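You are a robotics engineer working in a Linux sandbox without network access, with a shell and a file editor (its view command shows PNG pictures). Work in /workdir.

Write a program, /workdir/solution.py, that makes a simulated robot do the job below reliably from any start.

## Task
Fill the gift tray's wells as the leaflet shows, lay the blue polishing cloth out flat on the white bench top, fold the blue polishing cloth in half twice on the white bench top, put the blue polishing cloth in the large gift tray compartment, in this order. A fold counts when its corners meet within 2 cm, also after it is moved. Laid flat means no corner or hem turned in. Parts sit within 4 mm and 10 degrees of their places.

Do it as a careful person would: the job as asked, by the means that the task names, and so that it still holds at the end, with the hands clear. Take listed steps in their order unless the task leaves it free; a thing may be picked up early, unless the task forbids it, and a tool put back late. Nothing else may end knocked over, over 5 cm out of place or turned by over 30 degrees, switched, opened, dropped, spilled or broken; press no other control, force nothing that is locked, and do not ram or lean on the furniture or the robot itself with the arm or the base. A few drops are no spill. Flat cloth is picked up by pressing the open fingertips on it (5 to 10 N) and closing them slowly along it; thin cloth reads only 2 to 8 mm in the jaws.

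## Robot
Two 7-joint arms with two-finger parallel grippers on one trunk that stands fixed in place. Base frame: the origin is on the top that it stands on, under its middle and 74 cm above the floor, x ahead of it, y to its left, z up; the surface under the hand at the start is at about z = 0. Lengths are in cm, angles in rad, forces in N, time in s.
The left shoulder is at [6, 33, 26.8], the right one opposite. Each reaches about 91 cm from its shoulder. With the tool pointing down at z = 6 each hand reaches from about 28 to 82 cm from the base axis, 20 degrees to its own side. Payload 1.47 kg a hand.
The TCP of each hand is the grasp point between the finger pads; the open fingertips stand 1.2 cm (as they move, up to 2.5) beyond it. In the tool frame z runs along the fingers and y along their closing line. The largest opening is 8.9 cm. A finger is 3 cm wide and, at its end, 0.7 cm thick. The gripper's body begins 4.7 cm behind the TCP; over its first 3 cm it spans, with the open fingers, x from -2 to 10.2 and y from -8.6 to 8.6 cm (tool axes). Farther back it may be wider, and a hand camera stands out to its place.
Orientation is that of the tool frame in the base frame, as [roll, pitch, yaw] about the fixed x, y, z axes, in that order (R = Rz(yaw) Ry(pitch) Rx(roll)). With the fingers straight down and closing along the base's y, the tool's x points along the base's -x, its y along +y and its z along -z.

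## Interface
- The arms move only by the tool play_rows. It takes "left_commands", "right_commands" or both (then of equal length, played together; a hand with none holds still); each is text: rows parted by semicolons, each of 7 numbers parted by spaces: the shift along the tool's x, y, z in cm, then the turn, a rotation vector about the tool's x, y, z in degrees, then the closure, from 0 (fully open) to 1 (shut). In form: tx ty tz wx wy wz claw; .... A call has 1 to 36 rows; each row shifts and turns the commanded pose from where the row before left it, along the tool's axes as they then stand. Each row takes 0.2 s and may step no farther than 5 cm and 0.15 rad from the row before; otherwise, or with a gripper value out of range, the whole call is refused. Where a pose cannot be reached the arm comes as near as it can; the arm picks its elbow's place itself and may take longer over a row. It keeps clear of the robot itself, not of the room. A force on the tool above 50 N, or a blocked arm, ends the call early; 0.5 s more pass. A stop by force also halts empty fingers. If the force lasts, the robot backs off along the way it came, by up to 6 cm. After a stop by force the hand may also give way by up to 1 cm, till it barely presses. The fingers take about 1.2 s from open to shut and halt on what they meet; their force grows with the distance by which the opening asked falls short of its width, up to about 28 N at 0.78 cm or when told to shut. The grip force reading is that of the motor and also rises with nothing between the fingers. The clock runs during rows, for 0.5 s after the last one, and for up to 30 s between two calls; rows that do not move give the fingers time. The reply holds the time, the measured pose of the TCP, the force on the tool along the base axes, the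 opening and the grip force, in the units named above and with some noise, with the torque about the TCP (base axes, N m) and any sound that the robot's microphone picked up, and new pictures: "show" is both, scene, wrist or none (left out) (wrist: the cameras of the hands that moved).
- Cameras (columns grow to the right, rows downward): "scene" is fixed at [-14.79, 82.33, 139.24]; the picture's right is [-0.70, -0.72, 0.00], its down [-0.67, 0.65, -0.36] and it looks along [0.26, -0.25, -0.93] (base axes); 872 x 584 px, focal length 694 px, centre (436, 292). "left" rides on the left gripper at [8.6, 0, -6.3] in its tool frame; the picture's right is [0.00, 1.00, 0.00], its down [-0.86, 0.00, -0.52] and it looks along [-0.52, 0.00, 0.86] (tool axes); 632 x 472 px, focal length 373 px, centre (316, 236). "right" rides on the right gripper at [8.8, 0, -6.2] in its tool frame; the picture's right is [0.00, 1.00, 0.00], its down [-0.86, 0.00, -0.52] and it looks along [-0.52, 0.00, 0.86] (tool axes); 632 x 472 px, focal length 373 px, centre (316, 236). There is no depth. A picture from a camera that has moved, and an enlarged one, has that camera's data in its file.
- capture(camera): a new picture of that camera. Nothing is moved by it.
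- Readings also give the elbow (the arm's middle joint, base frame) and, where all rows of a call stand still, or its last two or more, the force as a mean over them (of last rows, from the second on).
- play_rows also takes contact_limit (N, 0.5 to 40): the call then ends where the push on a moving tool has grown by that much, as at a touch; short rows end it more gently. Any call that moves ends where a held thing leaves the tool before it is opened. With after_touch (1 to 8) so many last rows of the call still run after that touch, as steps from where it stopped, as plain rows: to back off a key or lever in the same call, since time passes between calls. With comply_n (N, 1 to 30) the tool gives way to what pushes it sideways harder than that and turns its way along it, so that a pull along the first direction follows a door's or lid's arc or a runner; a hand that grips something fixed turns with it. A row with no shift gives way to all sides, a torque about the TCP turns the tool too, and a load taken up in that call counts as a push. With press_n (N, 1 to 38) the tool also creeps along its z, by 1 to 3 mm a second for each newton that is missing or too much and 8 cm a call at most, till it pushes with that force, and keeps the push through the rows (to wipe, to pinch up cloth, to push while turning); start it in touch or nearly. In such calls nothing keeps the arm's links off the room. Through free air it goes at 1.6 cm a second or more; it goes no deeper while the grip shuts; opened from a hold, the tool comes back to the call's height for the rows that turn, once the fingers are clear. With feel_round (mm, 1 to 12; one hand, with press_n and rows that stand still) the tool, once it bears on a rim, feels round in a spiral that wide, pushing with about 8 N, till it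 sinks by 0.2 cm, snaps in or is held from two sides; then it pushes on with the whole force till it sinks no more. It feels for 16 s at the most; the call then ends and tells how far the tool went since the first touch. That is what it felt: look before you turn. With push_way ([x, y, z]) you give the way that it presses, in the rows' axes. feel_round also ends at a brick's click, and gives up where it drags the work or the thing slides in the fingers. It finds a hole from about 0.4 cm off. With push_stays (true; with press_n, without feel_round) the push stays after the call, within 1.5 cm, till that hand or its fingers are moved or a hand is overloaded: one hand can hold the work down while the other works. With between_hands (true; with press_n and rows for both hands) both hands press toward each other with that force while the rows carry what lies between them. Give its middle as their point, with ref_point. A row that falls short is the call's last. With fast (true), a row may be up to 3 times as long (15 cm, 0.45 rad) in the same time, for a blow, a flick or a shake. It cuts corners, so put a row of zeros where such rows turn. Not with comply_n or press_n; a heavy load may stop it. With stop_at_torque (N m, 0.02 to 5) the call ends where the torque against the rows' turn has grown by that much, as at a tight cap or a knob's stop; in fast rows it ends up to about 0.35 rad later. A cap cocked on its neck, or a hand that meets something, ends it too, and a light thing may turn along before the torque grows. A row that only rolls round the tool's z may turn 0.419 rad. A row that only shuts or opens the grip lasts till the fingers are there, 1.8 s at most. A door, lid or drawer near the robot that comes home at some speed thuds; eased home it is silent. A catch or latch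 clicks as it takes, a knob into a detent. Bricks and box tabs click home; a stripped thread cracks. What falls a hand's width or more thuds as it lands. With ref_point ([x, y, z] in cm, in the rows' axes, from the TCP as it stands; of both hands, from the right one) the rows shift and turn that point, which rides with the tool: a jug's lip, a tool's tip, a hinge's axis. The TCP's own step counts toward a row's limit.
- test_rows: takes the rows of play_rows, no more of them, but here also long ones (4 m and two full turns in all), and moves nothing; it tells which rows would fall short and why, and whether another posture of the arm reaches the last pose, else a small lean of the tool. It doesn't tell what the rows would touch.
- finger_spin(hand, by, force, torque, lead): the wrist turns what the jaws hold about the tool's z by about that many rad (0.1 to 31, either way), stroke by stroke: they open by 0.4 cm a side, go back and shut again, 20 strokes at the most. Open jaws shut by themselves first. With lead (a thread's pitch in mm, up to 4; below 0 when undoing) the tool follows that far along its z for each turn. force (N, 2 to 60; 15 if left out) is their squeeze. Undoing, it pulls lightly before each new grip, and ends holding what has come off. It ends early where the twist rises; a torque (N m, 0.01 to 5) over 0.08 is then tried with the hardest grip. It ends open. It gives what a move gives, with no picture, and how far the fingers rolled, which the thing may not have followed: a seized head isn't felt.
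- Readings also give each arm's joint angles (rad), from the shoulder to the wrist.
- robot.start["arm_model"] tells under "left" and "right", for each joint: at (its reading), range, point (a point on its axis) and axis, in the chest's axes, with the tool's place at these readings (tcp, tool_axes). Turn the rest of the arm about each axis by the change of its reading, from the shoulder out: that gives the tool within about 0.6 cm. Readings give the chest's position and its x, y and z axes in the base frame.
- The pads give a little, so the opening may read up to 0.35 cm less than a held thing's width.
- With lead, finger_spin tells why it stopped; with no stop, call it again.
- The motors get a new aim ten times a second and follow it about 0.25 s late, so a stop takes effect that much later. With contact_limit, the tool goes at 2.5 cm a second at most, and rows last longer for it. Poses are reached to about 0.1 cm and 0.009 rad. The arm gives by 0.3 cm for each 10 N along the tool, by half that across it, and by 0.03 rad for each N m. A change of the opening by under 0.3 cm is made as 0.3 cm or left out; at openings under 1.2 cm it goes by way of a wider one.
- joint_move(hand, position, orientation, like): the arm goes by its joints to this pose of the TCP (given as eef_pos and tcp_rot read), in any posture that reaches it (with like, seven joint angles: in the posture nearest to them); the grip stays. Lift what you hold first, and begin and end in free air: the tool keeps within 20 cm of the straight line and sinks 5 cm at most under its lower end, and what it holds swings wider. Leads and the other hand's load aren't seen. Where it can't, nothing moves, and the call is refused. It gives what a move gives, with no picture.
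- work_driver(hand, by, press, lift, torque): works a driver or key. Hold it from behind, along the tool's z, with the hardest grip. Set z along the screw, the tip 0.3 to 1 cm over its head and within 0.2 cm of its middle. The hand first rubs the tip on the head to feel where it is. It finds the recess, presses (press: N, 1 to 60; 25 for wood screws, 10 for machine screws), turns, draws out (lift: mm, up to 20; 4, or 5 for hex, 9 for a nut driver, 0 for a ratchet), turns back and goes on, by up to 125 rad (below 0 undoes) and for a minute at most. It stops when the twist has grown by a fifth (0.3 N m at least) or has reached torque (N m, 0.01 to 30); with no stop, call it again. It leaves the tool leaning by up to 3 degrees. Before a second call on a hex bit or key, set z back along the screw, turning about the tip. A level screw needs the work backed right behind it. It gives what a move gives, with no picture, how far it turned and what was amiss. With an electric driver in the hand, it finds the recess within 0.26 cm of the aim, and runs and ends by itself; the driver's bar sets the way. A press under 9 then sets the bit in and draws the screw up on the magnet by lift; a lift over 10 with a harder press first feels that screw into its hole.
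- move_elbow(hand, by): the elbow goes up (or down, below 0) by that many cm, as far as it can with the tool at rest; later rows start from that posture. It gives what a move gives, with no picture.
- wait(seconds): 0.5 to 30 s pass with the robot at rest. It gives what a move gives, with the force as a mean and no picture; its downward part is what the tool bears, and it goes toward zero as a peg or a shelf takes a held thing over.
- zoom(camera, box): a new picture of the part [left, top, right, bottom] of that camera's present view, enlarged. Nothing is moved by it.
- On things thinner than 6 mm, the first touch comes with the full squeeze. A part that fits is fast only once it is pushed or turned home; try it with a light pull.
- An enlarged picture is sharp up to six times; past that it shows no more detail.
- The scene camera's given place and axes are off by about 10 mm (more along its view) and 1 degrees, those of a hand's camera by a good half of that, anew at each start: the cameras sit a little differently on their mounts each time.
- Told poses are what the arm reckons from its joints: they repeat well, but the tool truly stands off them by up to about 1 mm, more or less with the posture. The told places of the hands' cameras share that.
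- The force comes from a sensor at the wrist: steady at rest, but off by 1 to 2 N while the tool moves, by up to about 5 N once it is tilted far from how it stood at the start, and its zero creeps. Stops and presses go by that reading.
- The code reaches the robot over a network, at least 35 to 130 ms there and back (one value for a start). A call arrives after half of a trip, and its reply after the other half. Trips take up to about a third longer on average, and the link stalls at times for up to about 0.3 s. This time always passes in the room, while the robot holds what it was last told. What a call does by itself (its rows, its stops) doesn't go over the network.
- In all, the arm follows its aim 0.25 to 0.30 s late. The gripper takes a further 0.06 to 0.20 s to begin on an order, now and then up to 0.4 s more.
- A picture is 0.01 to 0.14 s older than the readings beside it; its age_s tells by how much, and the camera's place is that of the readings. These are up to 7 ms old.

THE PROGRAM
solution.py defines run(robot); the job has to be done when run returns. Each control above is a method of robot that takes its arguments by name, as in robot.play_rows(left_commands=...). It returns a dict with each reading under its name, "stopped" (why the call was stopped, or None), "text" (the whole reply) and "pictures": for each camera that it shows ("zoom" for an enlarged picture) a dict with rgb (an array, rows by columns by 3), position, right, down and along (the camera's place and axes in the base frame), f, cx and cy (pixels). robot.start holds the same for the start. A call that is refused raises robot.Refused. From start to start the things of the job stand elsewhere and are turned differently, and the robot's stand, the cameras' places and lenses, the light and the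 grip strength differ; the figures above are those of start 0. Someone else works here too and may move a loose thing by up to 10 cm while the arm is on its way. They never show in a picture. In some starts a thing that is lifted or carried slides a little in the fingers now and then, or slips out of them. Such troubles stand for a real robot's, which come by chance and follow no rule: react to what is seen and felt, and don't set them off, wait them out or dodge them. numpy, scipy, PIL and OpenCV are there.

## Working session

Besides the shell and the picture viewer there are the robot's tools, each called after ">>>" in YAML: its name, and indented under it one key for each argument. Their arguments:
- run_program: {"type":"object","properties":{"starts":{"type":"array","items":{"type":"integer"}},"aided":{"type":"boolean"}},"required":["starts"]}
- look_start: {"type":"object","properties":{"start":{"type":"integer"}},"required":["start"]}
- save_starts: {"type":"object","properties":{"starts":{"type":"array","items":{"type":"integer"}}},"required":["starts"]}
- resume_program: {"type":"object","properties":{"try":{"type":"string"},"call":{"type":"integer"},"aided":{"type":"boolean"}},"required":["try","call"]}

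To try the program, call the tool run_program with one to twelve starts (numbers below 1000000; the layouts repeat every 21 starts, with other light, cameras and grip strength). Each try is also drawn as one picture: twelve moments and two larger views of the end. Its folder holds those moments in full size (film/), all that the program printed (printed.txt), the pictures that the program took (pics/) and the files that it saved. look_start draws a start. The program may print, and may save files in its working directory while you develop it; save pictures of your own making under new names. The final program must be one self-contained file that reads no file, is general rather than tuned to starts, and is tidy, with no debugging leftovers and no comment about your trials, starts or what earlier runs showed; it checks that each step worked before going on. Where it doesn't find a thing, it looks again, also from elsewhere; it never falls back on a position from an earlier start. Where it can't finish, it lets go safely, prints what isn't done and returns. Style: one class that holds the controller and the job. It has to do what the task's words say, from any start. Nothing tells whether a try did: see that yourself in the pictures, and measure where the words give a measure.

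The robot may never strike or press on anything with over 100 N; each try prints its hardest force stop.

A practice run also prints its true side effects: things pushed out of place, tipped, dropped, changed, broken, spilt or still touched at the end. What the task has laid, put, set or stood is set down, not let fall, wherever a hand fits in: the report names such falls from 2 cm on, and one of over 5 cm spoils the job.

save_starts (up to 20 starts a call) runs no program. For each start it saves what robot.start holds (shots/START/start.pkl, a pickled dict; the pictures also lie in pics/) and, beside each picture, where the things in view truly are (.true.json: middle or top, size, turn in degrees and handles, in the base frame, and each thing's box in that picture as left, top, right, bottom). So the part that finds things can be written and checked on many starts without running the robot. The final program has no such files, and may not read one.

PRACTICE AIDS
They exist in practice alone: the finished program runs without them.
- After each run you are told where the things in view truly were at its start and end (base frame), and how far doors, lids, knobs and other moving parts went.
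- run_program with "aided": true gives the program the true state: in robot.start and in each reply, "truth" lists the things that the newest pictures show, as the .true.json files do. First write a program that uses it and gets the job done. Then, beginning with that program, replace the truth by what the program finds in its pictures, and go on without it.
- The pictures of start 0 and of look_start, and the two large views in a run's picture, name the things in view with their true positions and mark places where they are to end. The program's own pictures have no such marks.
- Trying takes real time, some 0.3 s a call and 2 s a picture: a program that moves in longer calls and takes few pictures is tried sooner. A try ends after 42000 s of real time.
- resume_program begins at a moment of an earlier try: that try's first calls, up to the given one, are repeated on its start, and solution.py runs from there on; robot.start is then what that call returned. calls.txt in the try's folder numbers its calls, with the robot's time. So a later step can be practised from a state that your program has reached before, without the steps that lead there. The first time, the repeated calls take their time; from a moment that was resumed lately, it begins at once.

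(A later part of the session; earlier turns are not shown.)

```bash
cd /workdir && cat src/30_core.py src/40_look.py
```

```text
class GiftPacker:
    """The two-arm controller and the job. A step that can't go on raises RuntimeError."""

    def __init__(self, robot):
        self.robot = robot
        self.now = dict(robot.start)
        self.opening = {hand: self.now[hand + "_width"] for hand in SHOULDER}
        self.mount = {hand: np.zeros(7) for hand in SHOULDER}
        self.load = {hand: [] for hand in SHOULDER}
        self.white = {}
        self.tray = None
        self.leaflet = None
        self.clutter = {}
        self.loose = []
        self.filled = set()
        self.done = 0
        self.tolerances = iter(FLAT_TOLERANCES)
        self.fold_grips = list(FOLD_GRIPS)
        self.random = np.random.default_rng(0)

    # ------------------------------------------------------------------ motion

    def pose(self, hand):
        """The measured pose, its yaw counted the way the last joint is wound."""
        axes = Rotation.from_euler("xyz", self.now[hand + "_tcp_rot"]).as_matrix()
        pose = pose_of(self.now[hand + "_eef_pos"], axes)
        spin = np.degrees(self.now[hand + "_joint angles"][6]) * (1 if hand == LEFT else -1)
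        near = heading(pose[:2] - SHOULDER[hand][:2]) - 180 + spin
        pose[3] = near + wrap(pose[3] - near)
        return pose

    def width(self, hand):
        return self.now[hand + "_width"]

    def twist(self, hand):
        """How far the upper arm is twisted, in rad."""
        return abs(self.now[hand + "_joint angles"][2])

    @staticmethod
    def unwound(hand, pose):
        """The same pose with the yaw that lies within the last joint's range."""
        middle = heading(pose[:2] - SHOULDER[hand][:2]) - 180
        return pose_at(pose, pose[2], middle + wrap(pose[3] - middle), pose[4:])

    @staticmethod
    def steps(waypoints, step=4.0, turn=7.5):
        """Poses along straight legs, the first left out. A waypoint may hold a pose per hand."""
        poses = []
        for a, b in zip(waypoints, waypoints[1:]):
            change = np.asarray(b) - a
            count = max(1, np.ceil(length(change[..., :3]).max() / step), np.ceil(length(change[..., 3:]).max() / turn))
            poses.extend(np.linspace(a, b, int(count) + 1)[1:])
        return np.array(poses)

    def room_distance(self, points):
        """Distance from points to the furniture, the robot's columns and the things on the bench."""
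        flat = points[..., :2]
        gaps = [BACK_WALL_X - points[..., 0], SIDE_WALL_Y - points[..., 1], box_distance(points, *SILL) - 0.5,
                length(flat) - 4.5]
        girth = np.interp(points[..., 2], [2, 4, 7, 15], [6.8, 5.8, 5.8, 7.3])
        gaps += [np.maximum(length(flat - shoulder[:2]) - girth, points[..., 2] - 30) for shoulder in SHOULDER.values()]
        if self.leaflet is not None:
            local = turned(flat - self.leaflet[:2], -self.leaflet[2])
            face = 0.454 * points[..., 2] - 0.891 * local[..., 0]
            beyond = np.stack([face, abs(local[..., 1]) - 21.0, points[..., 2] - 26.5], -1)
            gaps.append(box_distance(beyond, -1e3, 0) - 0.3)
        return np.min(gaps, 0)

    def clutter_distance(self, points, in_tray):
        """Distance from points to the tray and to the loose things, each a set of upright cylinders."""
        gaps = [np.full(points.shape[:-1], 99.0)]
        if self.tray is not None and not in_tray:
            local = np.dstack([turned(points[..., :2] - self.tray[:2], -self.tray[2]), points[..., 2]])
            gaps.append(box_distance(local, [*-TRAY_HALF, -9], [*TRAY_HALF, TRAY_RIM]))
        cylinders = [[*xy, PARTS[kind].width * (0.62 if kind == "brooch" else 0.5), floor + PARTS[kind].height]
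                     for kind, xy, floor in self.uprights()]
        cylinders += [row for rows in self.clutter.values() for row in rows]
        if cylinders:
            x, y, radius, height = np.transpose(cylinders)
            low = points[..., 2] < height.max() + 8
            near = points[low][:, None]
            distance = np.maximum(length(near[..., :2] - np.c_[x, y]) - radius, near[..., 2] - height)
            gaps[0][low] = distance.min(1)
        return np.min(gaps, 0)

    def uprights(self):
        """The kind, place and floor of each part that is known to stand loose or in its well."""
        return ([(part.kind, part.xy, part.floor) for part in self.loose]
                + [(WELLS[index].kind, self.on_tray(WELLS[index].xy), TRAY_FLOOR) for index in self.filled])

    def on_tray(self, local):
        return self.tray[:2] + turned(local, self.tray[2])

    def margins(self, paths, width=None, in_tray=False):
        """The room that the arms have at each pose of their paths; below zero it can't be taken."""
        arms = {hand: sweep(hand, self.now[hand + "_joint angles"], paths.get(hand, [self.pose(hand)]),
                            width if width and hand in paths else self.width(hand), self.load[hand]) for hand in SHOULDER}
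        left, right = arms.values()
        apart = length(left.centres[:, :, None] - right.centres[:, None]) - left.radii[:, None] - right.radii
        gaps = [apart.min((1, 2))]
        for arm in map(arms.get, paths):
            distance = np.minimum(self.room_distance(arm.centres), self.clutter_distance(arm.centres, in_tray))
            sill = (box_distance(arm.centres, *SILL) - arm.radii - 0.5).min(1)
            gaps += [arm.room, (distance - arm.radii).min(1), 3 * sill]
        return np.min(gaps, 0)

    def margin(self, ways, width=None, in_tray=False):
        """The least room along each hand's waypoints, not counting the way to the first."""
        waypoints = np.stack(list(ways.values()), 1)
        lead = self.steps([np.array([self.pose(hand) for hand in ways]), waypoints[0]], 8.0, 25.0)
        poses = np.array([*lead, *self.steps(waypoints, 1.5)])
        return self.margins(dict(zip(ways, poses.swapaxes(0, 1))), width, in_tray)[len(lead) - 1:].min()

    def call(self, control, **arguments):
        """Use one of the robot's controls, and keep its readings."""
        try:
            self.now.update(control(**arguments))
        except self.robot.Refused as refusal:
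            raise RuntimeError(refusal) from refusal

    def play(self, paths, openings=None, **options):
        """Run the hands through equally many poses. Tells whether the rows were stopped."""
        rows = {}
        for hand, poses in paths.items():
            poses = np.vstack([self.pose(hand), poses])
            axes = axes_of(poses)
            shifts = np.einsum("nij,ni->nj", axes[:-1], np.diff(poses[:, :3], axis=0))
            turns = Rotation.from_matrix(axes[:-1].transpose(0, 2, 1) @ axes[1:]).as_rotvec(degrees=True)
            asked = np.broadcast_to(self.opening[hand] if openings is None else openings, len(shifts))
            self.opening[hand] = asked[-1]
            table = np.c_[shifts, turns, np.clip(1 - asked / OPEN, 0, 1)]
            rows[hand + "_commands"] = [" ".join(f"{value:.4f}" for value in row) for row in table]
        for first in range(0, len(shifts), 36):
            commands = {key: ";".join(lines[first:first + 36]) for key, lines in rows.items()}
            self.call(self.robot.play_rows, **commands, **options)
            if self.now["stopped"]:
                return True
        return False

    def follow(self, paths, openings=None):
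        """Play paths that should meet nothing, and check that the hands arrived. Cloth may drop off open fingers."""
        while self.play(paths, openings):
            if "left the tool" not in self.now["stopped"] or any(self.load[hand] or self.opening[hand] == 0 for hand in paths):
                raise RuntimeError(self.now["stopped"])
            passed = sum(length(np.array(poses) - self.pose(hand)) for hand, poses in paths.items()).argmin()
            paths = {hand: poses[passed:] for hand, poses in paths.items()}
        for hand, poses in paths.items():
            if length(self.pose(hand)[:3] - poses[-1][:3]) > 1.5:
                raise RuntimeError(f"the {hand} hand fell short of its goal")

    def move(self, hand, *waypoints, step=3.0, opening=None):
        self.follow({hand: self.steps([self.pose(hand), *waypoints], step)}, opening)

    def grip(self, hand, opening, rows=1, **options):
        openings = np.linspace(self.opening[hand], opening, rows + 1)[1:]
        self.play({hand: np.tile(self.pose(hand), (rows, 1))}, openings, **options)

    def route(self, hand, goal, width):
        """Waypoints through free air: the plainest way if it is clear, else one bent until it is."""
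        start, base = self.pose(hand), SHOULDER[hand][:2]

        def rated(vias):
            margins = self.margins({hand: self.steps([start, start, *vias, goal], 1.5)}, width)
            ramp = 0.12 * np.arange(len(margins)) - 0.4
            wanted = np.minimum(1.2, np.minimum(margins[0] + ramp, max(margins[-1], 0.3) + ramp[::-1]))
            return SimpleNamespace(vias=vias, lack=(np.maximum(wanted - margins, 0) ** 2).sum(),
                                   passable=margins.min() > min(-0.3, margins[0] - 0.2, max(margins[-1], -0.7) - 0.1))

        bearing = (heading(start[:2] - base) + heading(goal[:2] - base)) / 2
        hub = base + 29.0 * toward(bearing) if hand == LEFT else [28.0, (start[1] + goal[1]) / 2]
        aside = turned(unit(goal[:2] - start[:2]), 90)
        plain = [[]] + [[shifted((start + goal) / 2, by * aside)] for by in (5, -5, 10, -10)]
        for z in sorted({max(start[2], goal[2], floor) for floor in (0.0, 10.5, 14.0, 22.0, 30.0)}):
            plain += [[raised(start, z), raised(goal, z)],
                      [raised(start, z), pose_at(hub, z, (start[3] + goal[3]) / 2), raised(goal, z)]]
        plain += [[raised(start, max(start[2], 12)), pose_at(hub, 18, (start[3] + goal[3]) / 2), raised(goal, max(goal[2], 12))]]
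        best = None
        for option in map(rated, plain):
            if best is None or option.lack < best.lack:
                best = option
            if best.lack < 0.05:
                break
        for _ in range(400):
            if best.lack < 0.05:
                break
            vias = np.array(best.vias) if len(best.vias) else np.linspace(start, goal, 5)[1:-1]
            vias[self.random.integers(len(vias))] += self.random.normal(0, [2, 2, 2.5, 10, 6, 6]) * self.random.uniform(0.3, 1.5)
            vias[:, 2] = np.maximum(vias[:, 2], min(start[2], goal[2]))
            best = min(best, rated(vias), key=lambda option: option.lack)
        if best.lack >= 0.05 and not best.passable:
            raise RuntimeError(f"no clear way for the {hand} hand")
        return [*best.vias, goal]

    def travel(self, hand, goal, opening=None):
        way = self.route(hand, goal, self.width(hand) if opening is None else opening)
        self.move(hand, *way, step=4.5, opening=opening)

    def go_home(self, hand):
        """Go to the waiting place and there undo the twist that the upper arm has gathered."""
        home = HOME[hand]
        if length(self.pose(hand) - home) > 1.5:
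            self.travel(hand, home)
        if self.twist(hand) > 0.2:
            joints = [np.radians(heading(home[:2] - SHOULDER[hand][:2])) * JOINT_SENSE[hand][0], -0.3, 0.0, 2.3, 0.0, 1.1, 0.0]
            posture = sweep(hand, joints, np.tile(home, (3, 1)), OPEN, []).joints
            angles = Rotation.from_matrix(axes_of(home)).as_euler("xyz")
            with suppress(RuntimeError):
                self.call(self.robot.joint_move, hand=hand, position=home[:3].tolist(), orientation=angles.tolist(), like=posture.tolist())

    # ------------------------------------------------------------------ seeing

    def view_of(self, hand, picture):
        """A picture's camera, its colour contrasts and the pixels that the fingers leave clear."""
        image = cv2.GaussianBlur(picture["rgb"].astype(np.float32), (0, 0), 0.8)
        grey = image.min(2)
        white = self.white.setdefault(hand, np.median(image[grey > np.percentile(grey, 60)], 0))
        r, g, b = (image * white.mean() / white).transpose(2, 0, 1)
        view = SimpleNamespace(
            origin=np.array(picture["position"]), axes=np.array([picture[key] for key in ("right", "down", "along")]).T,
            focal=picture["f"], centre=np.array([picture["cx"], picture["cy"]]), mount=self.mount[hand],
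            red=contrast(r, g), yellow=contrast(g, b), blue=contrast(b, r), light=g / np.percentile(grey, 85))
        pose, half, tip = self.pose(hand), self.width(hand) / 2, fingertip(self.width(hand))
        fingers = np.zeros(grey.shape, np.uint8)
        for side in (-1, 1):
            box = [[x, side * (half + y), tip - z] for x in (-1.7, 1.7) for y, z in [(-0.3, -0.3), (1.2, -0.3), (-0.3, 7), (3.5, 6)]]
            corners = to_pixels(view, pose[:3] + box @ axes_of(pose).T)
            cv2.fillConvexPoly(fingers, cv2.convexHull(corners.astype(np.int32)), 1)
        view.clear = fingers == 0
        return view

    def look(self, hand):
        self.call(self.robot.wait, seconds=0.5)
        return self.view_of(hand, self.robot.capture(camera=hand)["pictures"][hand])

    def calibrate(self, views):
        """Find how the left camera sits on its mount, and the tray, from the wells seen from all sides."""
        sightings = well_sightings(views, self.tray, WELLS)
        if len({id(view) for view, _, _ in sightings}) < 4:
            return False
        fit = robust_fit(lambda x: np.r_[well_errors(sightings, x[:3], x[3:]), 0.05 * x[3:]], np.r_[self.tray, np.zeros(7)])
        if np.percentile(abs(fit.fun), 80) > 0.1:
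            return False
        self.tray, self.mount[LEFT][:] = fit.x[:3], fit.x[3:]
        return True

    def track_tray(self, view, well):
        """Set the tray's place right by an empty well. Tells whether that was seen about where it should be."""
        sightings = well_sightings([view], self.tray, [well])
        if not sightings:
            return False
        fit = robust_fit(lambda xy: well_errors(sightings, np.r_[xy, self.tray[2]]), self.tray[:2])
        if np.percentile(abs(fit.fun), 80) > 0.1 or length(fit.x - self.tray[:2]) > 1.5:
            return False
        self.tray[:2] = fit.x
        return True

    def floor_at(self, xy):
        """The height that a part at this place stands on."""
        local = turned(xy - self.tray[:2], -self.tray[2])
        return TRAY_FLOOR if (abs(local) < TRAY_HALF).all() else 0.0

    def in_sight(self, view, xy):
        """Whether this is a place on the bench that neither the leaflet nor the room hides from the view."""
        return xy[0] > FRONT_EDGE_X and self.room_distance(np.linspace([*xy, 2.2], view.origin, 30)).min() > 0.3

    def strays_in(self, view, kind):
        """The place and outline of each patch that has this part's colour and belongs to no upright part."""
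        patches = outlines(view, *((view.yellow, 0.15) if kind == "ring" else part_colour(view, kind)), convex=True)
        uprights = [to_pixels(view, np.r_[xy, floor + 2.0]) for _, xy, floor in self.uprights()]
        for pixels in patches:
            flat = to_level(view, pixels, 2.0)
            taken = any(cv2.pointPolygonTest(np.float32(pixels), point, False) > 0 for point in uprights)
            if (self.in_sight(view, flat.mean(0)) and 0.2 < area(flat) / PARTS[kind].width ** 2 < 2.5
                    and stands_out(view, kind, pixels) and not taken):
                yield flat.mean(0), pixels

    def parts_in(self, view, kinds):
        """The upright parts of these kinds that a view shows, on the bench or the tray."""
        found = []
        for kind in kinds:
            shape = PARTS[kind]
            for pixels in outlines(view, *part_colour(view, kind), convex=kind != "phial"):
                flat = to_level(view, pixels, 2.2)
                xy = flat.mean(0)
                if not (self.in_sight(view, xy) and 0.12 < area(flat) / shape.width ** 2 < 2.0 and stands_out(view, kind, pixels)):
                    continue
                z = self.floor_at(xy)
                fit = robust_fit(lambda place: part_errors(view, shape, pixels, place, z), xy)
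                error = np.percentile(abs(fit.fun), 75)
                if error < 0.13 + 0.001 * length([*xy, 2.2] - view.origin):
                    turn = brooch_heading(view, fit.x, z) if kind == "brooch" else None
                    found.append(SimpleNamespace(kind=kind, xy=fit.x, floor=z, turn=turn))
        return found

    def take_stock(self, view):
        """Note the parts in view as seated or loose. Gives the loose ones."""
        fresh = []
        for part in self.parts_in(view, {well.kind for index, well in enumerate(WELLS) if index not in self.filled}):
            seats = {index for index, well in enumerate(WELLS)
                     if well.kind == part.kind and length(self.on_tray(well.xy) - part.xy) < 0.45}
            self.filled |= seats
            if part.floor == 0 or (part.xy - self.tray[:2]) @ toward(self.tray[2]) < FOAM_FROM:
                fresh.append(part)
        # A glint of gold on a larger part can pass for a thimble.
        larger = [part for part in fresh + self.loose if part.kind != "thimble"]
        fresh = [part for part in fresh if part.kind != "thimble" or all(length(part.xy - other.xy) > 2.4 for other in larger)]
        self.loose = fresh + [old for old in self.loose if all(length(old.xy - new.xy) > 2.0 for new in fresh)]
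        return fresh
```

```bash
cd /workdir && cat src/50_parts.py; cat dev/dbg.py; cat dev/e39.py dev/e43.py
```

```text
    # ------------------------------------------------------------------ filling the wells

    def look_from(self, hand, poses, opening=OPEN):
        """Views from those of the poses that are free."""
        for pose in poses:
            if self.margin({hand: [pose, pose]}) > 0.5:
                self.travel(hand, pose, opening)
                yield self.look(hand)

    def best_way(self, hand, ways, width, in_tray=False, costs=0.0, least=-0.3):
        """Of several ways, one that has room and needs little turning of the wrist."""
        margins = np.array([self.margin({hand: way}, width, in_tray) for way in ways])
        turns = np.array([abs(way[0][3] - self.pose(hand)[3]) + 10 * length(way[0][4:]) for way in ways])
        best = np.argmax(np.minimum(margins, 1.2) - turns / 800 - costs - 99 * (margins < least))
        if margins[best] < least:
            raise RuntimeError(f"no room for the {hand} hand")
        return ways[best]

    def survey(self, nudge=(0.0, 0.0), opening=OPEN):
        """Look over the bench, and find the leaflet, the tray and the cloth."""
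        poses = [shifted(np.array(pose, float), nudge) for pose in SURVEY_POSES]
        views = list(self.look_from(LEFT, poses, opening))
        leaflet, tray = find_leaflet(views), find_tray(views)
        self.leaflet = self.leaflet if leaflet is None else leaflet
        if tray is not None and (self.tray is None or length((tray - self.tray) * [1, 1, 0.2]) > 1.5):
            self.tray = tray
        if len(self.filled) < len(WELLS):
            self.clutter["cloth"] = max((heap_cylinders(view, view.blue > 0.15, 6.5) for view in views), key=len)
        return views

    def find_bearings(self):
        """Learn where everything stands, and how the left camera sits."""
        self.go_home(RIGHT)
        view = self.look(RIGHT)
        self.clutter["laundry"] = heap_cylinders(view, view.yellow > 0.2, 12.0)
        for nudge in NUDGES:
            views = self.survey(nudge)
            if self.tray is None or self.leaflet is None:
                continue
            wells = self.on_tray([9.6, 0.0])
            sides = [pose_at(wells + 1.5 * toward(yaw), z, yaw) for yaw, z in [(0, 10), (-90, 13), (-250, 13), (-180, 10)]]
            views += self.look_from(LEFT, sides)
            if self.calibrate(views):
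                for view in views:
                    self.take_stock(view)
                return
        raise RuntimeError("the tray and its leaflet weren't found")

    def seek(self, kind):
        """An upright, loose part of this kind; where none is known, look for it anew, from other places each time."""
        views = []
        for nudge in [None, *NUDGES, *NUDGES]:
            strays = [xy for view in views for xy, _ in self.strays_in(view, kind)]
            if strays:
                with suppress(RuntimeError):
                    self.recover(self.see_fallen(kind, self.random.choice(strays), views))
                self.go_home(LEFT)
            if nudge is not None:
                views = self.survey(nudge)
                self.loose = []
                for view in views:
                    self.take_stock(view)
            for part in self.loose:
                if part.kind == kind:
                    return part
        raise RuntimeError(f"no upright {kind} was found")

    def see_fallen(self, kind, xy, views):
        """How a part lies that has fallen about here, from close views all round; these far views make up for missing ones."""
        homeward, close = unit(HOME[LEFT][:2] - xy), []
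        for yaw in sorted(self.yaws_for(xy, 0)):
            poses = [pose_at(xy, 13, yaw, (-8, 0)), *(pose_at(xy + back * homeward, 9 + back / 2, yaw, 25 * homeward) for back in (0, 5))]
            close += islice(self.look_from(LEFT, poses), 1)
        sightings = [(view, pixels) for view in views + close for place, pixels in self.strays_in(view, kind) if length(place - xy) < 3.5]
        fit = fit_fallen(sightings[-4:], SILHOUETTES.get(kind, PARTS[kind].profile), xy) if len(sightings) > 1 else None
        if fit is None or np.median(abs(fit.fun)) > 0.15:
            raise RuntimeError(f"no fallen {kind} lies there")
        return SimpleNamespace(width=PARTS[kind].width, xy=fit.x[:2], z=fit.x[2], tilt=fit.x[3], turn=fit.x[4])

    def descend_on(self, fallen, opening):
        """Lower the fingers, closing across a fallen part's axis, to its sides or till they touch. Gives the pose they came from."""
        z = fallen.z - min(0.5, fallen.width / 2 - 1.1)
        twists = np.arange(-180, 180, 30) if fallen.tilt < 15 else np.array([0, 16, -16])
        grips = [(twist, min(fallen.tilt, lean)) for twist in twists for lean in (28, 19, 10, 0, -14)]
        ways = [[self.unwound(LEFT, tip_pose(fallen.xy, z + up, fallen.turn + 180 + twist, lean * toward(fallen.turn), fallen.width))
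                 for up in (CARRY_LIFT, 0)] for twist, lean in grips]
        costs = np.array([abs(twist) / 100 - lean / 40 for twist, lean in grips])
        above, low = self.best_way(LEFT, ways, opening, in_tray=self.floor_at(fallen.xy) > 0, costs=costs, least=-0.8)
        self.travel(LEFT, above, opening)
        self.lower(LEFT, low[2], 3, 0.3)
        return above

    def stand_up(self, fallen):
        """Grip a fallen part, and swing the wrist over to stand it in the empty compartment."""
        above = self.descend_on(fallen, fallen.width + 1.4)
        try:
            if self.pose(LEFT)[2] > above[2] - CARRY_LIFT + 1.2:
                raise RuntimeError("a neighbour is in the fingers' way")
            self.grip(LEFT, fallen.width - 0.9, 3)
            self.move(LEFT, above, step=1.5)
            swing = min(fallen.tilt - above[4:] @ toward(fallen.turn), 66)
            over = tip_pose(self.on_tray(COMPARTMENT), 7.0, -180, (-swing, 0), fallen.width)
            if self.width(LEFT) > fallen.width - 0.6 and self.carry(over):
                self.lower(LEFT, over[2] - 6.0, 2.5)
        finally:
            self.grip(LEFT, fallen.width + 1.4, 3)
            self.move(LEFT, shifted(self.pose(LEFT), z=5), step=1.5)

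    def drag_clear(self, fallen):
        """Press on a fallen part and draw it along its axis, the way that has more room."""
        shifts = np.outer([3.5, -3.5], toward(fallen.turn))
        ends = at_height(fallen.xy + shifts, 1.0)[None]
        shift = shifts[np.minimum(self.room_distance(ends), self.clutter_distance(ends, self.floor_at(fallen.xy) > 0)).argmax()]
        self.descend_on(fallen, 1.3)
        self.play({LEFT: self.steps([self.pose(LEFT), shifted(self.pose(LEFT), shift)], 0.3)}, press_n=3)
        self.move(LEFT, shifted(self.pose(LEFT), z=4), step=1.0)

    def recover(self, fallen):
        try:
            self.stand_up(fallen)
        except RuntimeError:
            self.drag_clear(fallen)

    def yaws_for(self, xy, turn):
        """The yaws at which the left hand can take a round part, or a square one with this heading."""
        yaws = np.arange(0, 360, 15) if turn is None else turn + np.arange(0, 360, 90)
        return [self.unwound(LEFT, pose_at(xy, 0, yaw))[3] for yaw in yaws]

    def way_onto(self, part, opening):
        """From where the camera sees the part well, down to the grasp; askew only where there is no other room."""
        shape = PARTS[part.kind]

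        def way(yaw, beyond, lean, last):
            return [tip_pose(part.xy + ahead * toward(yaw), part.floor + GRASP_HEIGHT + up, yaw, np.multiply(share, lean), shape.width)
                    for ahead, up, share in [(beyond, CARRY_LIFT, 1), (0, CARRY_LIFT, 1), (0, 1.5, max(last, 0.7)), (0, 0, last)]]

        yaws, outward = self.yaws_for(part.xy, part.turn), unit(part.xy - SHOULDER[LEFT][:2])
        square = [way(yaw, beyond, lean, 0) for yaw in yaws
                  for beyond, lean in [(2, (0, 0)), (0, (0, -8)), (0, (-12, 5)), (0, (-25, 5))]]
        if part.turn is not None:
            yaws = yaws + self.yaws_for(part.xy, part.turn - 18) + self.yaws_for(part.xy, part.turn + 18)
        askew = [way(yaw, 0, lean, 0.7) for yaw in yaws for lean in (16 * outward, -16 * outward)]
        costs = np.repeat([0.0, 1.1], [len(square), len(askew)])
        return self.best_way(LEFT, square + askew, opening, part.floor > 0, costs)

    def held_place(self, view, hold):
        """How far ahead of the fingers' middle the held part is, by its near edge; None if that isn't seen."""
        pose, shape, capped = self.pose(LEFT), PARTS[hold.kind], hold.kind == "phial"
        z, radius = (shape.rest if capped else shape.profile)[0]
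        ahead = np.arange(-1.0, 1.0, 0.01)
        strip = pose[:2] + turned(np.dstack(np.meshgrid(ahead - radius, np.linspace(-0.2, 0.2, 9))), pose[3])
        colour, level = part_colour(view, hold.kind)
        shade = sample(view, np.clip(colour / level, 0.5, 1.2), at_height(strip, pose[2] - hold.drop + z)).mean(0)
        rise = np.convolve(np.gradient(shade), np.bartlett(21), "same") * (-1 if capped else 1)
        first = np.argmax(rise > 0.6 * rise.max())
        return ahead[rise[:first + 25].argmax()] if rise.max() > 0.15 else None

    def approach(self, kind, opening):
        """Go above a part of this kind and see it from there. Gives the part and the way down, if it is still there."""
        known = self.seek(kind)
        self.loose = [part for part in self.loose if part is not known]
        way = np.array(self.way_onto(known, opening))
        self.travel(LEFT, way[0], opening)
        for part in self.take_stock(self.look(LEFT)):
            turn = wrap(part.turn - known.turn, 90) if part.kind == kind == "brooch" else 0.0
            if part.kind == kind and length(part.xy - known.xy) < 0.6 and abs(turn) < 6:
                return part, way[1:] + pose_at(part.xy - known.xy, 0, turn)
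        return None, None

    def pick_up(self, kind):
        """Grip a part of this kind and lift it. Gives how it is held, or None if that didn't work."""
        width = PARTS[kind].width
        part, way = self.approach(kind, width + 1.5)
        if part is None:
            return None
        self.move(LEFT, way[0])
        if not self.play({LEFT: self.steps(way, 0.5, 4)}, contact_limit=4):
            self.move(LEFT, way[-1])
            self.grip(LEFT, width - 0.9, 3)
            view, pose = self.look(LEFT), self.pose(LEFT)
            hold = SimpleNamespace(kind=kind, drop=pose[2] - part.floor, ahead=(part.xy - pose[:2]) @ toward(pose[3]),
                                   turn=None if part.turn is None else pose[3] - wrap(part.turn - self.tray[2], 90))
            hold.seen = self.held_place(view, hold)
            hold.leeway = 0.38 if part.floor > 0 else 0.2  # gold mirrors the tray's lining, which shifts the edge seen
            hold.square = (length(pose[4:]) < 2 and self.width(LEFT) < width + 0.1
                           and hold.seen is not None and abs(hold.seen - hold.ahead) < 0.6)
            if self.width(LEFT) > width - 0.5:
                self.loose = [other for other in self.loose if other is not part]
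                self.load[LEFT] = [[7, *(width / 2 - 0.5) * toward(angle), hold.drop - 0.5, 0.5] for angle in range(0, 360, 60)]
                if not self.play({LEFT: self.steps(way[::-1], 1.5, 5)}):
                    return hold
        self.load[LEFT] = []
        self.grip(LEFT, width + 1.5)
        self.move(LEFT, way[0], step=1.5)
        return None

    def carry(self, goal):
        """Travel with a part in the left hand. Tells whether it is still there."""
        width = self.width(LEFT)
        stopped = self.play({LEFT: self.steps([self.pose(LEFT), *self.route(LEFT, goal, width)], 3.0)})
        return not stopped and self.width(LEFT) > width - 0.4

    def lower(self, hand, z, force, step=0.2):
        """Go down to the height z. Tells whether the hand touched something on the way."""
        pose = self.pose(hand)
        return self.play({hand: self.steps([pose, raised(pose, z)], step)}, contact_limit=force)

    def let_go(self, hold):
        self.load[LEFT] = []
        self.grip(LEFT, PARTS[hold.kind].width + 0.5)
        self.move(LEFT, raised(self.pose(LEFT), max(self.pose(LEFT)[2], hold.drop + CARRY_LIFT + 0.5)), step=1.5)

    def set_aside(self, hold):
        """Stand a badly held part in the empty compartment, to take it anew from there."""
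        place = self.on_tray(COMPARTMENT + [2.0, 0.0])
        if self.carry(self.unwound(LEFT, pose_at(place, hold.drop + CARRY_LIFT, self.pose(LEFT)[3]))):
            self.lower(LEFT, hold.drop + TRAY_FLOOR - 0.2, 3, 0.3)

    def insert(self, well, hold):
        """Lower the held part into its well, feeling for the opening if it meets the rim."""
        yaw, seat = self.pose(LEFT)[3], hold.drop + TRAY_FLOOR
        if hold.turn is not None:
            yaw += wrap(self.tray[2] - yaw, 90)
        for miss in [(0, 0), *(0.13 * toward(np.array([0, 180, 60, 240, 120, 300])))]:
            over = pose_at(self.on_tray(well.xy) + turned(np.subtract(miss, [hold.ahead, 0]), yaw), hold.drop + FOAM_TOP + 0.4, yaw)
            self.move(LEFT, raised(over, max(over[2], self.pose(LEFT)[2])), over, step=1.2)
            self.move(LEFT, over)
            self.lower(LEFT, seat - 0.3, 2.5, 0.12)
            if self.pose(LEFT)[2] < seat + 0.6:
                if self.pose(LEFT)[2] > seat + 0.15:
                    self.lower(LEFT, seat - 0.1, 5, 0.1)
                return True
            self.move(LEFT, over)
        self.move(LEFT, raised(over, hold.drop + CARRY_LIFT))
        return False

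    def has_slid(self, view, hold):
        place = self.held_place(view, hold)
        return place is None or abs(place - hold.seen) > hold.leeway

    def seat(self, well, hold):
        """Carry the held part to its well and leave it there. Tells whether it went in."""
        for _ in range(3):
            xy = self.on_tray(well.xy)
            yaws = self.yaws_for(xy, None if hold.turn is None else self.tray[2])
            ways = [[pose_at(xy + ahead * toward(yaw), hold.drop + up, yaw)
                     for ahead, up in [(2.5, CARRY_LIFT), (0, CARRY_LIFT), (0, TRAY_FLOOR)]] for yaw in yaws]
            twists = 0 if hold.turn is None else abs(wrap(np.array(yaws) - hold.turn))
            lookout = self.best_way(LEFT, ways, self.width(LEFT) + 0.6, in_tray=True, costs=twists / 300)[0]
            if not self.carry(lookout):
                break
            view = self.look(LEFT)
            if self.track_tray(view, well):
                if self.has_slid(view, hold) or not self.insert(well, hold):
                    break
                self.let_go(hold)
                self.move(LEFT, raised(lookout, 11.0))
                return True
            self.survey(opening=None)
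        return False

    def deliver(self, well, hold):
        """Seat the held part, or else set it down safely."""
        with suppress(RuntimeError):
            if hold.square and self.seat(well, hold):
                return
        if self.width(LEFT) > PARTS[hold.kind].width - 0.6:
            self.set_aside(hold)
        self.let_go(hold)

    def fill_wells(self):
        for index, well in enumerate(WELLS):
            for _ in range(8):
                if index in self.filled:
                    break
                self.go_home(LEFT)
                hold = self.pick_up(well.kind)
                if hold:
                    self.deliver(well, hold)
                    self.take_stock(self.look(LEFT))
            if index not in self.filled:
                raise RuntimeError(f"the {well.kind} couldn't be seated")


import pickle as _pk, time as _tm, sys as _sys, traceback as _tb
np.set_printoptions(precision=2, suppress=True, linewidth=200)
_log = open('log.txt', 'w')
def LOG(*a): print(*a, file=_log, flush=True)
class Spy:
    def __init__(s, robot):
        s.r = robot; s.start = robot.start; s.Refused = robot.Refused; s.n = 0; s.st = dict(robot.start); s.truth = robot.start.get('truth'); s.t0 = _tm.time(); s.job = None
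    def __getattr__(s, name):
        f = getattr(s.r, name)
        def call(**k):
            who = '>'.join(x.name for x in _tb.extract_stack()[-(7 if name == 'capture' else 8):-1] if x.name not in ('g', 'call', 'play', 'follow', 'run', '<module>', 'main', '_run_module_as_main', '_run_code', '<lambda>', '<listcomp>'))
            if _tm.time()-s.t0 > CAP: raise TimeoutError('cap')
            r = f(**k); s.n += 1
            s.truth = r.get('truth', s.truth)
            if name in ('capture', 'zoom'):
                pic = list(r['pictures'].values())[0]
                _pk.dump({**{a: b for a, b in pic.items() if a != 'rgb'}, 'cam': k['camera'], 'truth': s.truth, 'who': who, 'job': {a: b for a, b in vars(s.job).items() if a not in ('robot', 'now')} if s.job else None,
                          'png': cv2.imencode('.png', pic['rgb'])[1], 'st': {a: b for a, b in s.st.items() if a not in ('pictures', 'truth')}}, open(f'c{s.n:03d}.pkl', 'wb'))
                LOG(f'#{s.n} cap {k["camera"]} {who}')
                if 'see_cloth' in who: s.cloth()
            else:
                s.st.update(r)
                hands = [h for h in ('left', 'right') if h+'_commands' in k or k.get('hand') == h]
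                for h in hands:
                    LOG(f"#{s.n} [{_tm.time()-s.t0:.0f}s t={s.st['t']:.0f}] {who} {h[0]} {pose_of(s.st[h+'_eef_pos'], Rotation.from_euler('xyz', s.st[h+'_tcp_rot']).as_matrix())} z={s.st[h+'_eef_pos'][2]} F={np.array(s.st[h+'_contact_force'])} M={np.array(s.st[h+'_moment'])*100} w={s.st[h+"_width"]},g={s.st[h+'_grip_force']} q3,7={s.st[h+'_joint angles'][2]:.1f},{s.st[h+'_joint angles'][6]:.1f}")
                for h in hands if s.job else []:
                    a = sweep(h, s.st[h+'_joint angles'], [pose_of(s.st[h+'_eef_pos'], Rotation.from_euler('xyz', s.st[h+'_tcp_rot']).as_matrix())], 1, [])
                    d = (box_distance(a.centres, *SILL)-a.radii).min()
                    if d < 0.35: LOG('    !! NEAR SILL %.2f' % d, h, who[-30:])
                for l in r['text'].split('\n'):
                    if not l.startswith(('t:', 'left_', 'right_', 'chest', 'head pan', 'stops so', 'hardest', 'truth')) and ('joints allow' not in l or 'out of reach' in l) and 'push on the' not in l and 'as much as was asked' not in l: LOG('    !!', l.replace("out of reach, approached as far as the arm can", "OOR")[:250])
            return r
        return call
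    def things(s, name): return [t for t in s.truth or [] if name in t['name']]
    def cloth(s):
        for t in s.things('polishing cloth'): LOG('CLOTH', t['own_corners'], 'open', t['lies_open'], 'top', t['top_z']); return np.array(t['own_corners'])
def begin(robot):
    spy = Spy(robot); j = GiftPacker(spy); spy.job = j
    for h in SHOULDER:
        if robot.start[h+'_grip_force'] > 5: j.opening[h] = 0.0
    j.clutter['shirt'] = [(20, -8, 11, 11)]
    return spy, j
def trace(*names):
    def wrapm(name):
        f = getattr(GiftPacker, name)
        def g(*a, **k):
            r = f(*a, **k)
            def fmt(v):
                if isinstance(v, SimpleNamespace): return '{'+' '.join(f'{a}={fmt(b)}' for a, b in vars(v).items() if np.size(b) < 13)+'}'
                if isinstance(v, (list, tuple)): return '['+' '.join(map(fmt, v))+']'
                return f'{v:.2f}' if isinstance(v, (float, np.floating)) else str(v).replace('\n', '')
            LOG('   =', name, fmt(r), a[0].tray if name in ('track_tray', 'calibrate') else '')
            return r
        setattr(GiftPacker, name, g)
    for n in names: wrapm(n)
def guarded(f):
    def run(robot):
        try: f(robot)
        except Exception as e: LOG('FAIL', _tb.format_exc()); print('FAIL', repr(e))
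    return run
def snap(*names):
    def wrapm(name):
        f = getattr(GiftPacker, name)
        def g(j, hands, *a, **k):
            r = f(j, hands, *a, **k)
            for h in hands: j.robot.capture(camera=h)
            return r
        setattr(GiftPacker, name, g)
    for n in names: wrapm(n)
def watch(*names):
    play = GiftPacker.play
    def g(j, paths, *a, **k):
        r = play(j, paths, *a, **k); st = [x.name for x in _tb.extract_stack()]
        if any(all(p in st for p in n.split('>')) for n in names) and 'travel' not in st and 'touch_down' not in st:
            for h in paths: j.robot.capture(camera=h)
            j.robot.cloth()
        return r
    g.__code__ = g.__code__.replace(co_name='g'); GiftPacker.play = g
_fo = frame_of
def frame_of(cloth, *a):
    f = _fo(cloth, *a)
    if hasattr(cloth, 'told'): return f
    cloth.told = 1; LOG('FRAME area %.2f' % (cloth.area/28.7**2), 'mid', f.middle, 'h %.0f' % f.heading, 'sides', f.sides, 'skew %.1f stray %.1f' % (f.skew, f.stray), 'blunt', length(cloth.outline-f.corners[:,None]).min(1)); return f
class suppress:
    def __init__(s, *e): s.e = e
    def __enter__(s): pass
    def __exit__(s, t, e, tb):
        if t and issubclass(t, s.e): return True
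def short(j, f):
    C = j.robot.cloth(); out = []
    for c in f.corners:
        i = length(C[:,:2]-c).argmin(); out.append('c%d %.1f z%.1f' % (i, (c-C[i,:2]) @ unit(c-f.middle), C[i,2]))
    LOG('SHORT', ' | '.join(out))
class RuntimeError(RuntimeError):
    def __init__(s, *a): super().__init__(*a); LOG('    !! RAISE', *a, '>'.join(x.name for x in _tb.extract_stack()[-6:-1] if x.name != 'g'))
_sm = GiftPacker.stroke_out
def _smooth(j, h, flaw): LOG('SMOOTH %d %.1f' % (round(wrap(flaw.inward+180-LANE[2])/45)*45, flaw.lack)); _sm(j, h, flaw)
GiftPacker.stroke_out = _smooth
_sc = GiftPacker.see_corner
def _seec(j, c):
    r = _sc(j, c); C = j.robot.cloth(); t = ''
    if C is not None: i = length(C[:,:2]-r.xy).argmin(); d = turned(C[i,:2]-r.xy, -r.inward); t = 'c%d in %.1f lat %.1f z %.1f' % (i, *d, C[i,2])
    LOG('CORNER %d lack %.2f h %.1f' % (round(wrap(c.inward+180-LANE[2])/45)*45, r.lack, r.height), t); return r
GiftPacker.see_corner = _seec
_uc = GiftPacker.uncurl
def _unc(j, c): LOG('UNCURL'); _uc(j, c)
GiftPacker.uncurl = _unc
_ft = find_tray
def find_tray(v): r = _ft(v); LOG('TRAY', r); return r
CAP = 7000
_fw = GiftPacker.fill_wells
GiftPacker.fill_wells = lambda j: (_fw(j), LOG('FILLED', j.filled))
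_fl = GiftPacker.fold_lengthwise
GiftPacker.fold_lengthwise = lambda j, f: (short(j, f), _fl(j, f))
_stk = stacked_tips
def stacked_tips(view, xy):
    r = _stk(view, xy); t = np.vstack([xy + FOLD_ALLOWANCE, r]); LOG('STACK %.2f' % length(t - t[:, None]).max(), (r - xy).ravel(), xy); return r
@guarded
def run(robot):
    s, j = begin(robot); j.clutter = {}
    trace('hang', 'bite'); watch('fold_lengthwise>steer', 'fold_across>slip_off', 'fold_across>steer', 'lay_in_tray>move')
    j.work(); print('DONE')
@guarded
def run(robot):
    s, j = resume(robot); watch('stand_up>grip', 'recover>move', 'descend_on>lower'); trace('see_fallen')
    n = min(set(range(6)) - j.filled)
    del WELLS[n+1:]
    j.fill_wells(); j.go_home(LEFT); print('DONE')
```

```bash
cd /workdir && grep -n "^def " src/20_vis.py src/10_geom.py && sed -n '/^def heap_cylinders/,/^def /p' src/20_vis.py && sed -n '/^def cloth_cells/,$p' src/20_vis.py
```

```text
src/20_vis.py:3:def contrast(a, b):
src/20_vis.py:8:def camera_of(view, mount):
src/20_vis.py:14:def to_pixels(view, points):
src/20_vis.py:20:def to_level(view, pixels, z, mount=None):
src/20_vis.py:28:def sample(view, image, points):
src/20_vis.py:34:def under(image, pixels):
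src/20_vis.py:38:def at_height(xy, z):
src/20_vis.py:42:def resampled(polygon, count):
src/20_vis.py:50:def outlines(view, strength, level, convex=False):
src/20_vis.py:59:def area(points):
src/20_vis.py:63:def robust_fit(errors, guess):
src/20_vis.py:72:def grid(low, high, step):
src/20_vis.py:76:def best_match(images, points, weights, low, high):
src/20_vis.py:94:def border(corners, shift):
src/20_vis.py:102:def darkness(view):
src/20_vis.py:106:def find_leaflet(views):
src/20_vis.py:115:def find_tray(views):
src/20_vis.py:126:def well_sightings(views, tray, wells):
src/20_vis.py:142:def well_errors(sightings, tray, mount=None):
src/20_vis.py:151:def part_colour(view, kind):
src/20_vis.py:160:def part_errors(view, part, pixels, xy, floor):
src/20_vis.py:180:def fit_fallen(sightings, silhouette, xy):
src/20_vis.py:198:def stands_out(view, kind, pixels):
src/20_vis.py:204:def brooch_heading(view, xy, floor):
src/20_vis.py:214:def top_view(view, image, middle, half, z, cell=0.2):
src/20_vis.py:221:def largest_patch(mask):
src/20_vis.py:226:def heap_cylinders(view, mask, height):
src/20_vis.py:236:def cloth_cells(view):
src/20_vis.py:241:def shape_of(mask, places):
src/20_vis.py:248:def tip_of(cloth, reach):
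src/20_vis.py:254:def corners_of(cloth, about=LANE[2]):
src/20_vis.py:260:def frame_of(cloth, about=LANE[2]):
src/20_vis.py:275:def hem_flaws(cloth, turn):
src/20_vis.py:289:def corner_flaw(cloth, way, most=np.inf):
src/20_vis.py:297:def stacked_tips(view, xy):
src/10_geom.py:3:def unit(v):
src/10_geom.py:8:def length(v):
src/10_geom.py:12:def heading(v):
src/10_geom.py:17:def toward(angle):
src/10_geom.py:21:def wrap(angle, period=360.0):
src/10_geom.py:25:def turned(points, angle):
src/10_geom.py:29:def pose_at(xy, z, yaw, lean=(0.0, 0.0)):
src/10_geom.py:33:def raised(pose, z):
src/10_geom.py:37:def axes_of(poses):
src/10_geom.py:46:def pose_of(position, axes):
src/10_geom.py:53:def fingertip(width):
src/10_geom.py:58:def tip_pose(xy, z, yaw, lean=(0.0, 0.0), width=0.2):
src/10_geom.py:65:def shifted(pose, xy=(0.0, 0.0), z=0.0):
src/10_geom.py:69:def box_distance(points, low, high):
src/10_geom.py:75:def link_frames(hand, joints):
src/10_geom.py:88:def sweep(hand, joints, poses, width, load):
src/10_geom.py:119:def lean_to_reach(xy):
src/10_geom.py:125:def in_lane(along, across=0.0):
def heap_cylinders(view, mask, height):
    """Upright cylinders that cover a heap of cloth, which rises from its edges."""
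    above, places = top_view(view, mask, view.origin[:2], 45, 1.0, 0.5)
    heap = largest_patch(cv2.morphologyEx(np.uint8(above > 0.5), cv2.MORPH_OPEN, np.ones((3, 3))))
    depth = 0.5 * cv2.distanceTransform(heap, cv2.DIST_L2, 3)[::4, ::4]
    if (depth > 0).sum() < 12:
        return []
    return [[*xy, 1.2, height * min(1.0, 0.1 + inward / 5)] for xy, inward in zip(places[::4, ::4][depth > 0], depth[depth > 0])]


def cloth_cells(view):
def cloth_cells(view):
    """Cell by cell of the bench: 1 where the view shows blue, -1 where it shows none, else 0."""
    return top_view(view, np.sign(view.blue - 0.15) * view.clear, [30.0, 42.0], 54, 0.3, 0.12)


def shape_of(mask, places):
    """A patch of cloth as it lies: its outline, its area and points all over it."""
    contour = max(cv2.findContours(mask, cv2.RETR_EXTERNAL, cv2.CHAIN_APPROX_NONE)[0], key=len)
    outline, points = under(places, contour[:, 0]), places[mask > 0]
    return SimpleNamespace(outline=outline, points=points, middle=points.mean(0), area=area(outline))


def tip_of(cloth, reach):
    """The outline's point of greatest reach, and the heading from there into the cloth."""
    xy = cloth.outline[reach.argmax()]
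    return SimpleNamespace(xy=xy, inward=heading(cloth.points[length(cloth.points - xy) < 5.0].mean(0) - xy))


def corners_of(cloth, about=LANE[2]):
    """The cloth's four outermost tips: far left, far right, near right, near left."""
    turn = about + wrap(cv2.minAreaRect(np.float32(cloth.outline))[2] - about, 90)
    return [tip_of(cloth, cloth.outline @ toward(turn + angle)) for angle in (45, -45, -135, 135)]


def frame_of(cloth, about=LANE[2]):
    """The quadrilateral along the cloth's four sides, and how far the outline strays from it and from its corners."""
    tips, lines = np.array([tip.xy for tip in corners_of(cloth, about)]), []
    for a, b in zip(tips, np.roll(tips, -1, 0)):
        side = cloth.outline[length(cloth.outline - np.linspace(a, b, 25)[3:-3, None]).argmin(1)]
        dx, dy, x, y = cv2.fitLine(np.float32(side), cv2.DIST_L1, 0, 0.01, 0.01).ravel()
        lines.append([dy, -dx, dx * y - dy * x])
    meetings = np.cross(lines, np.roll(lines, 1, 0))
    corners = meetings[:, :2] / (meetings[:, 2:] + 1e-9)
    gaps = length(cloth.outline - np.vstack([corners, resampled(corners, 200)])[:, None])
    return SimpleNamespace(corners=corners, tips=tips, middle=corners.mean(0), sides=length(corners - np.roll(corners, -1, 0)),
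                           heading=heading([1, 1, -1, -1] @ corners), skew=np.ptp(length(corners[:2] - corners[2:])),
                           stray=max(gaps.min(0).max(), gaps.min(1).max()), blunt=gaps[:4].min(1).max())


def hem_flaws(cloth, turn):
    """Where the hem that lies this way is turned in, from its narrow end on: the places to reach, and what it lacks."""
    frame = frame_of(cloth)
    way = frame.heading + turn
    along, across = turned(cloth.outline, -way).T
    _, low, high, _ = np.sort(frame.corners @ toward(way + 90))
    stations = np.linspace(low + 2.2, high - 2.2, 5)
    ends = along[np.argsort(abs(across - stations[:, None]))[:, :16]]
    lacks, edges = CLOTH_SIDE - np.ptp(ends, axis=1), turned(np.c_[ends.max(1), stations], way)
    lacks *= lacks.min() + ends.max() - ends.max(1) > lacks / 2
    flaws = [SimpleNamespace(xy=edge + lack * toward(way), inward=way + 180, lack=lack) for lack, edge in zip(lacks, edges) if lack > 1.0]
    return flaws[::1 if lacks[0] < lacks[-1] else -1]


def corner_flaw(cloth, way, most=np.inf):
    """The place that the corner pointing this way should reach, and what it lacks: the blunter it is, the wider its end."""
    along, across = turned(cloth.points, -way).T
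    end = along > along.max() - 2.0
    lack = min(end.mean() * cloth.area / 4 - 1, most)
    return SimpleNamespace(xy=turned([along.max() + lack, across[end].mean()], way), inward=way + 180, lack=lack)


def stacked_tips(view, xy):
    """The stacked corners here that point to the far left: the top one, which shadows outline, and those that peep out."""
    cells, places = top_view(view, np.dstack([view.blue * view.clear, np.log(view.light + 0.05)]), xy - 1.8, 4.5, 0.1, 0.05)
    slope_y, slope_x = np.gradient(cv2.GaussianBlur(cells[..., 1], (0, 0), 1.0))
    even = np.minimum(cv2.blur(slope_x, (1, 9)), cv2.blur(slope_y, (9, 1))) > -0.021
    stack = largest_patch(cells[..., 0] > 0.15)
    top = cv2.dilate(largest_patch(cv2.erode(stack & even, np.ones((21, 21)))), np.ones((25, 25)))
    if not top.any():
        raise RuntimeError("the cloth's corners weren't where they had been seen")
    return np.array([max(places[mask > 0], key=toward(way).dot) for mask, way in [(top, 45), (stack, 15), (stack, 45), (stack, 75)]])
```

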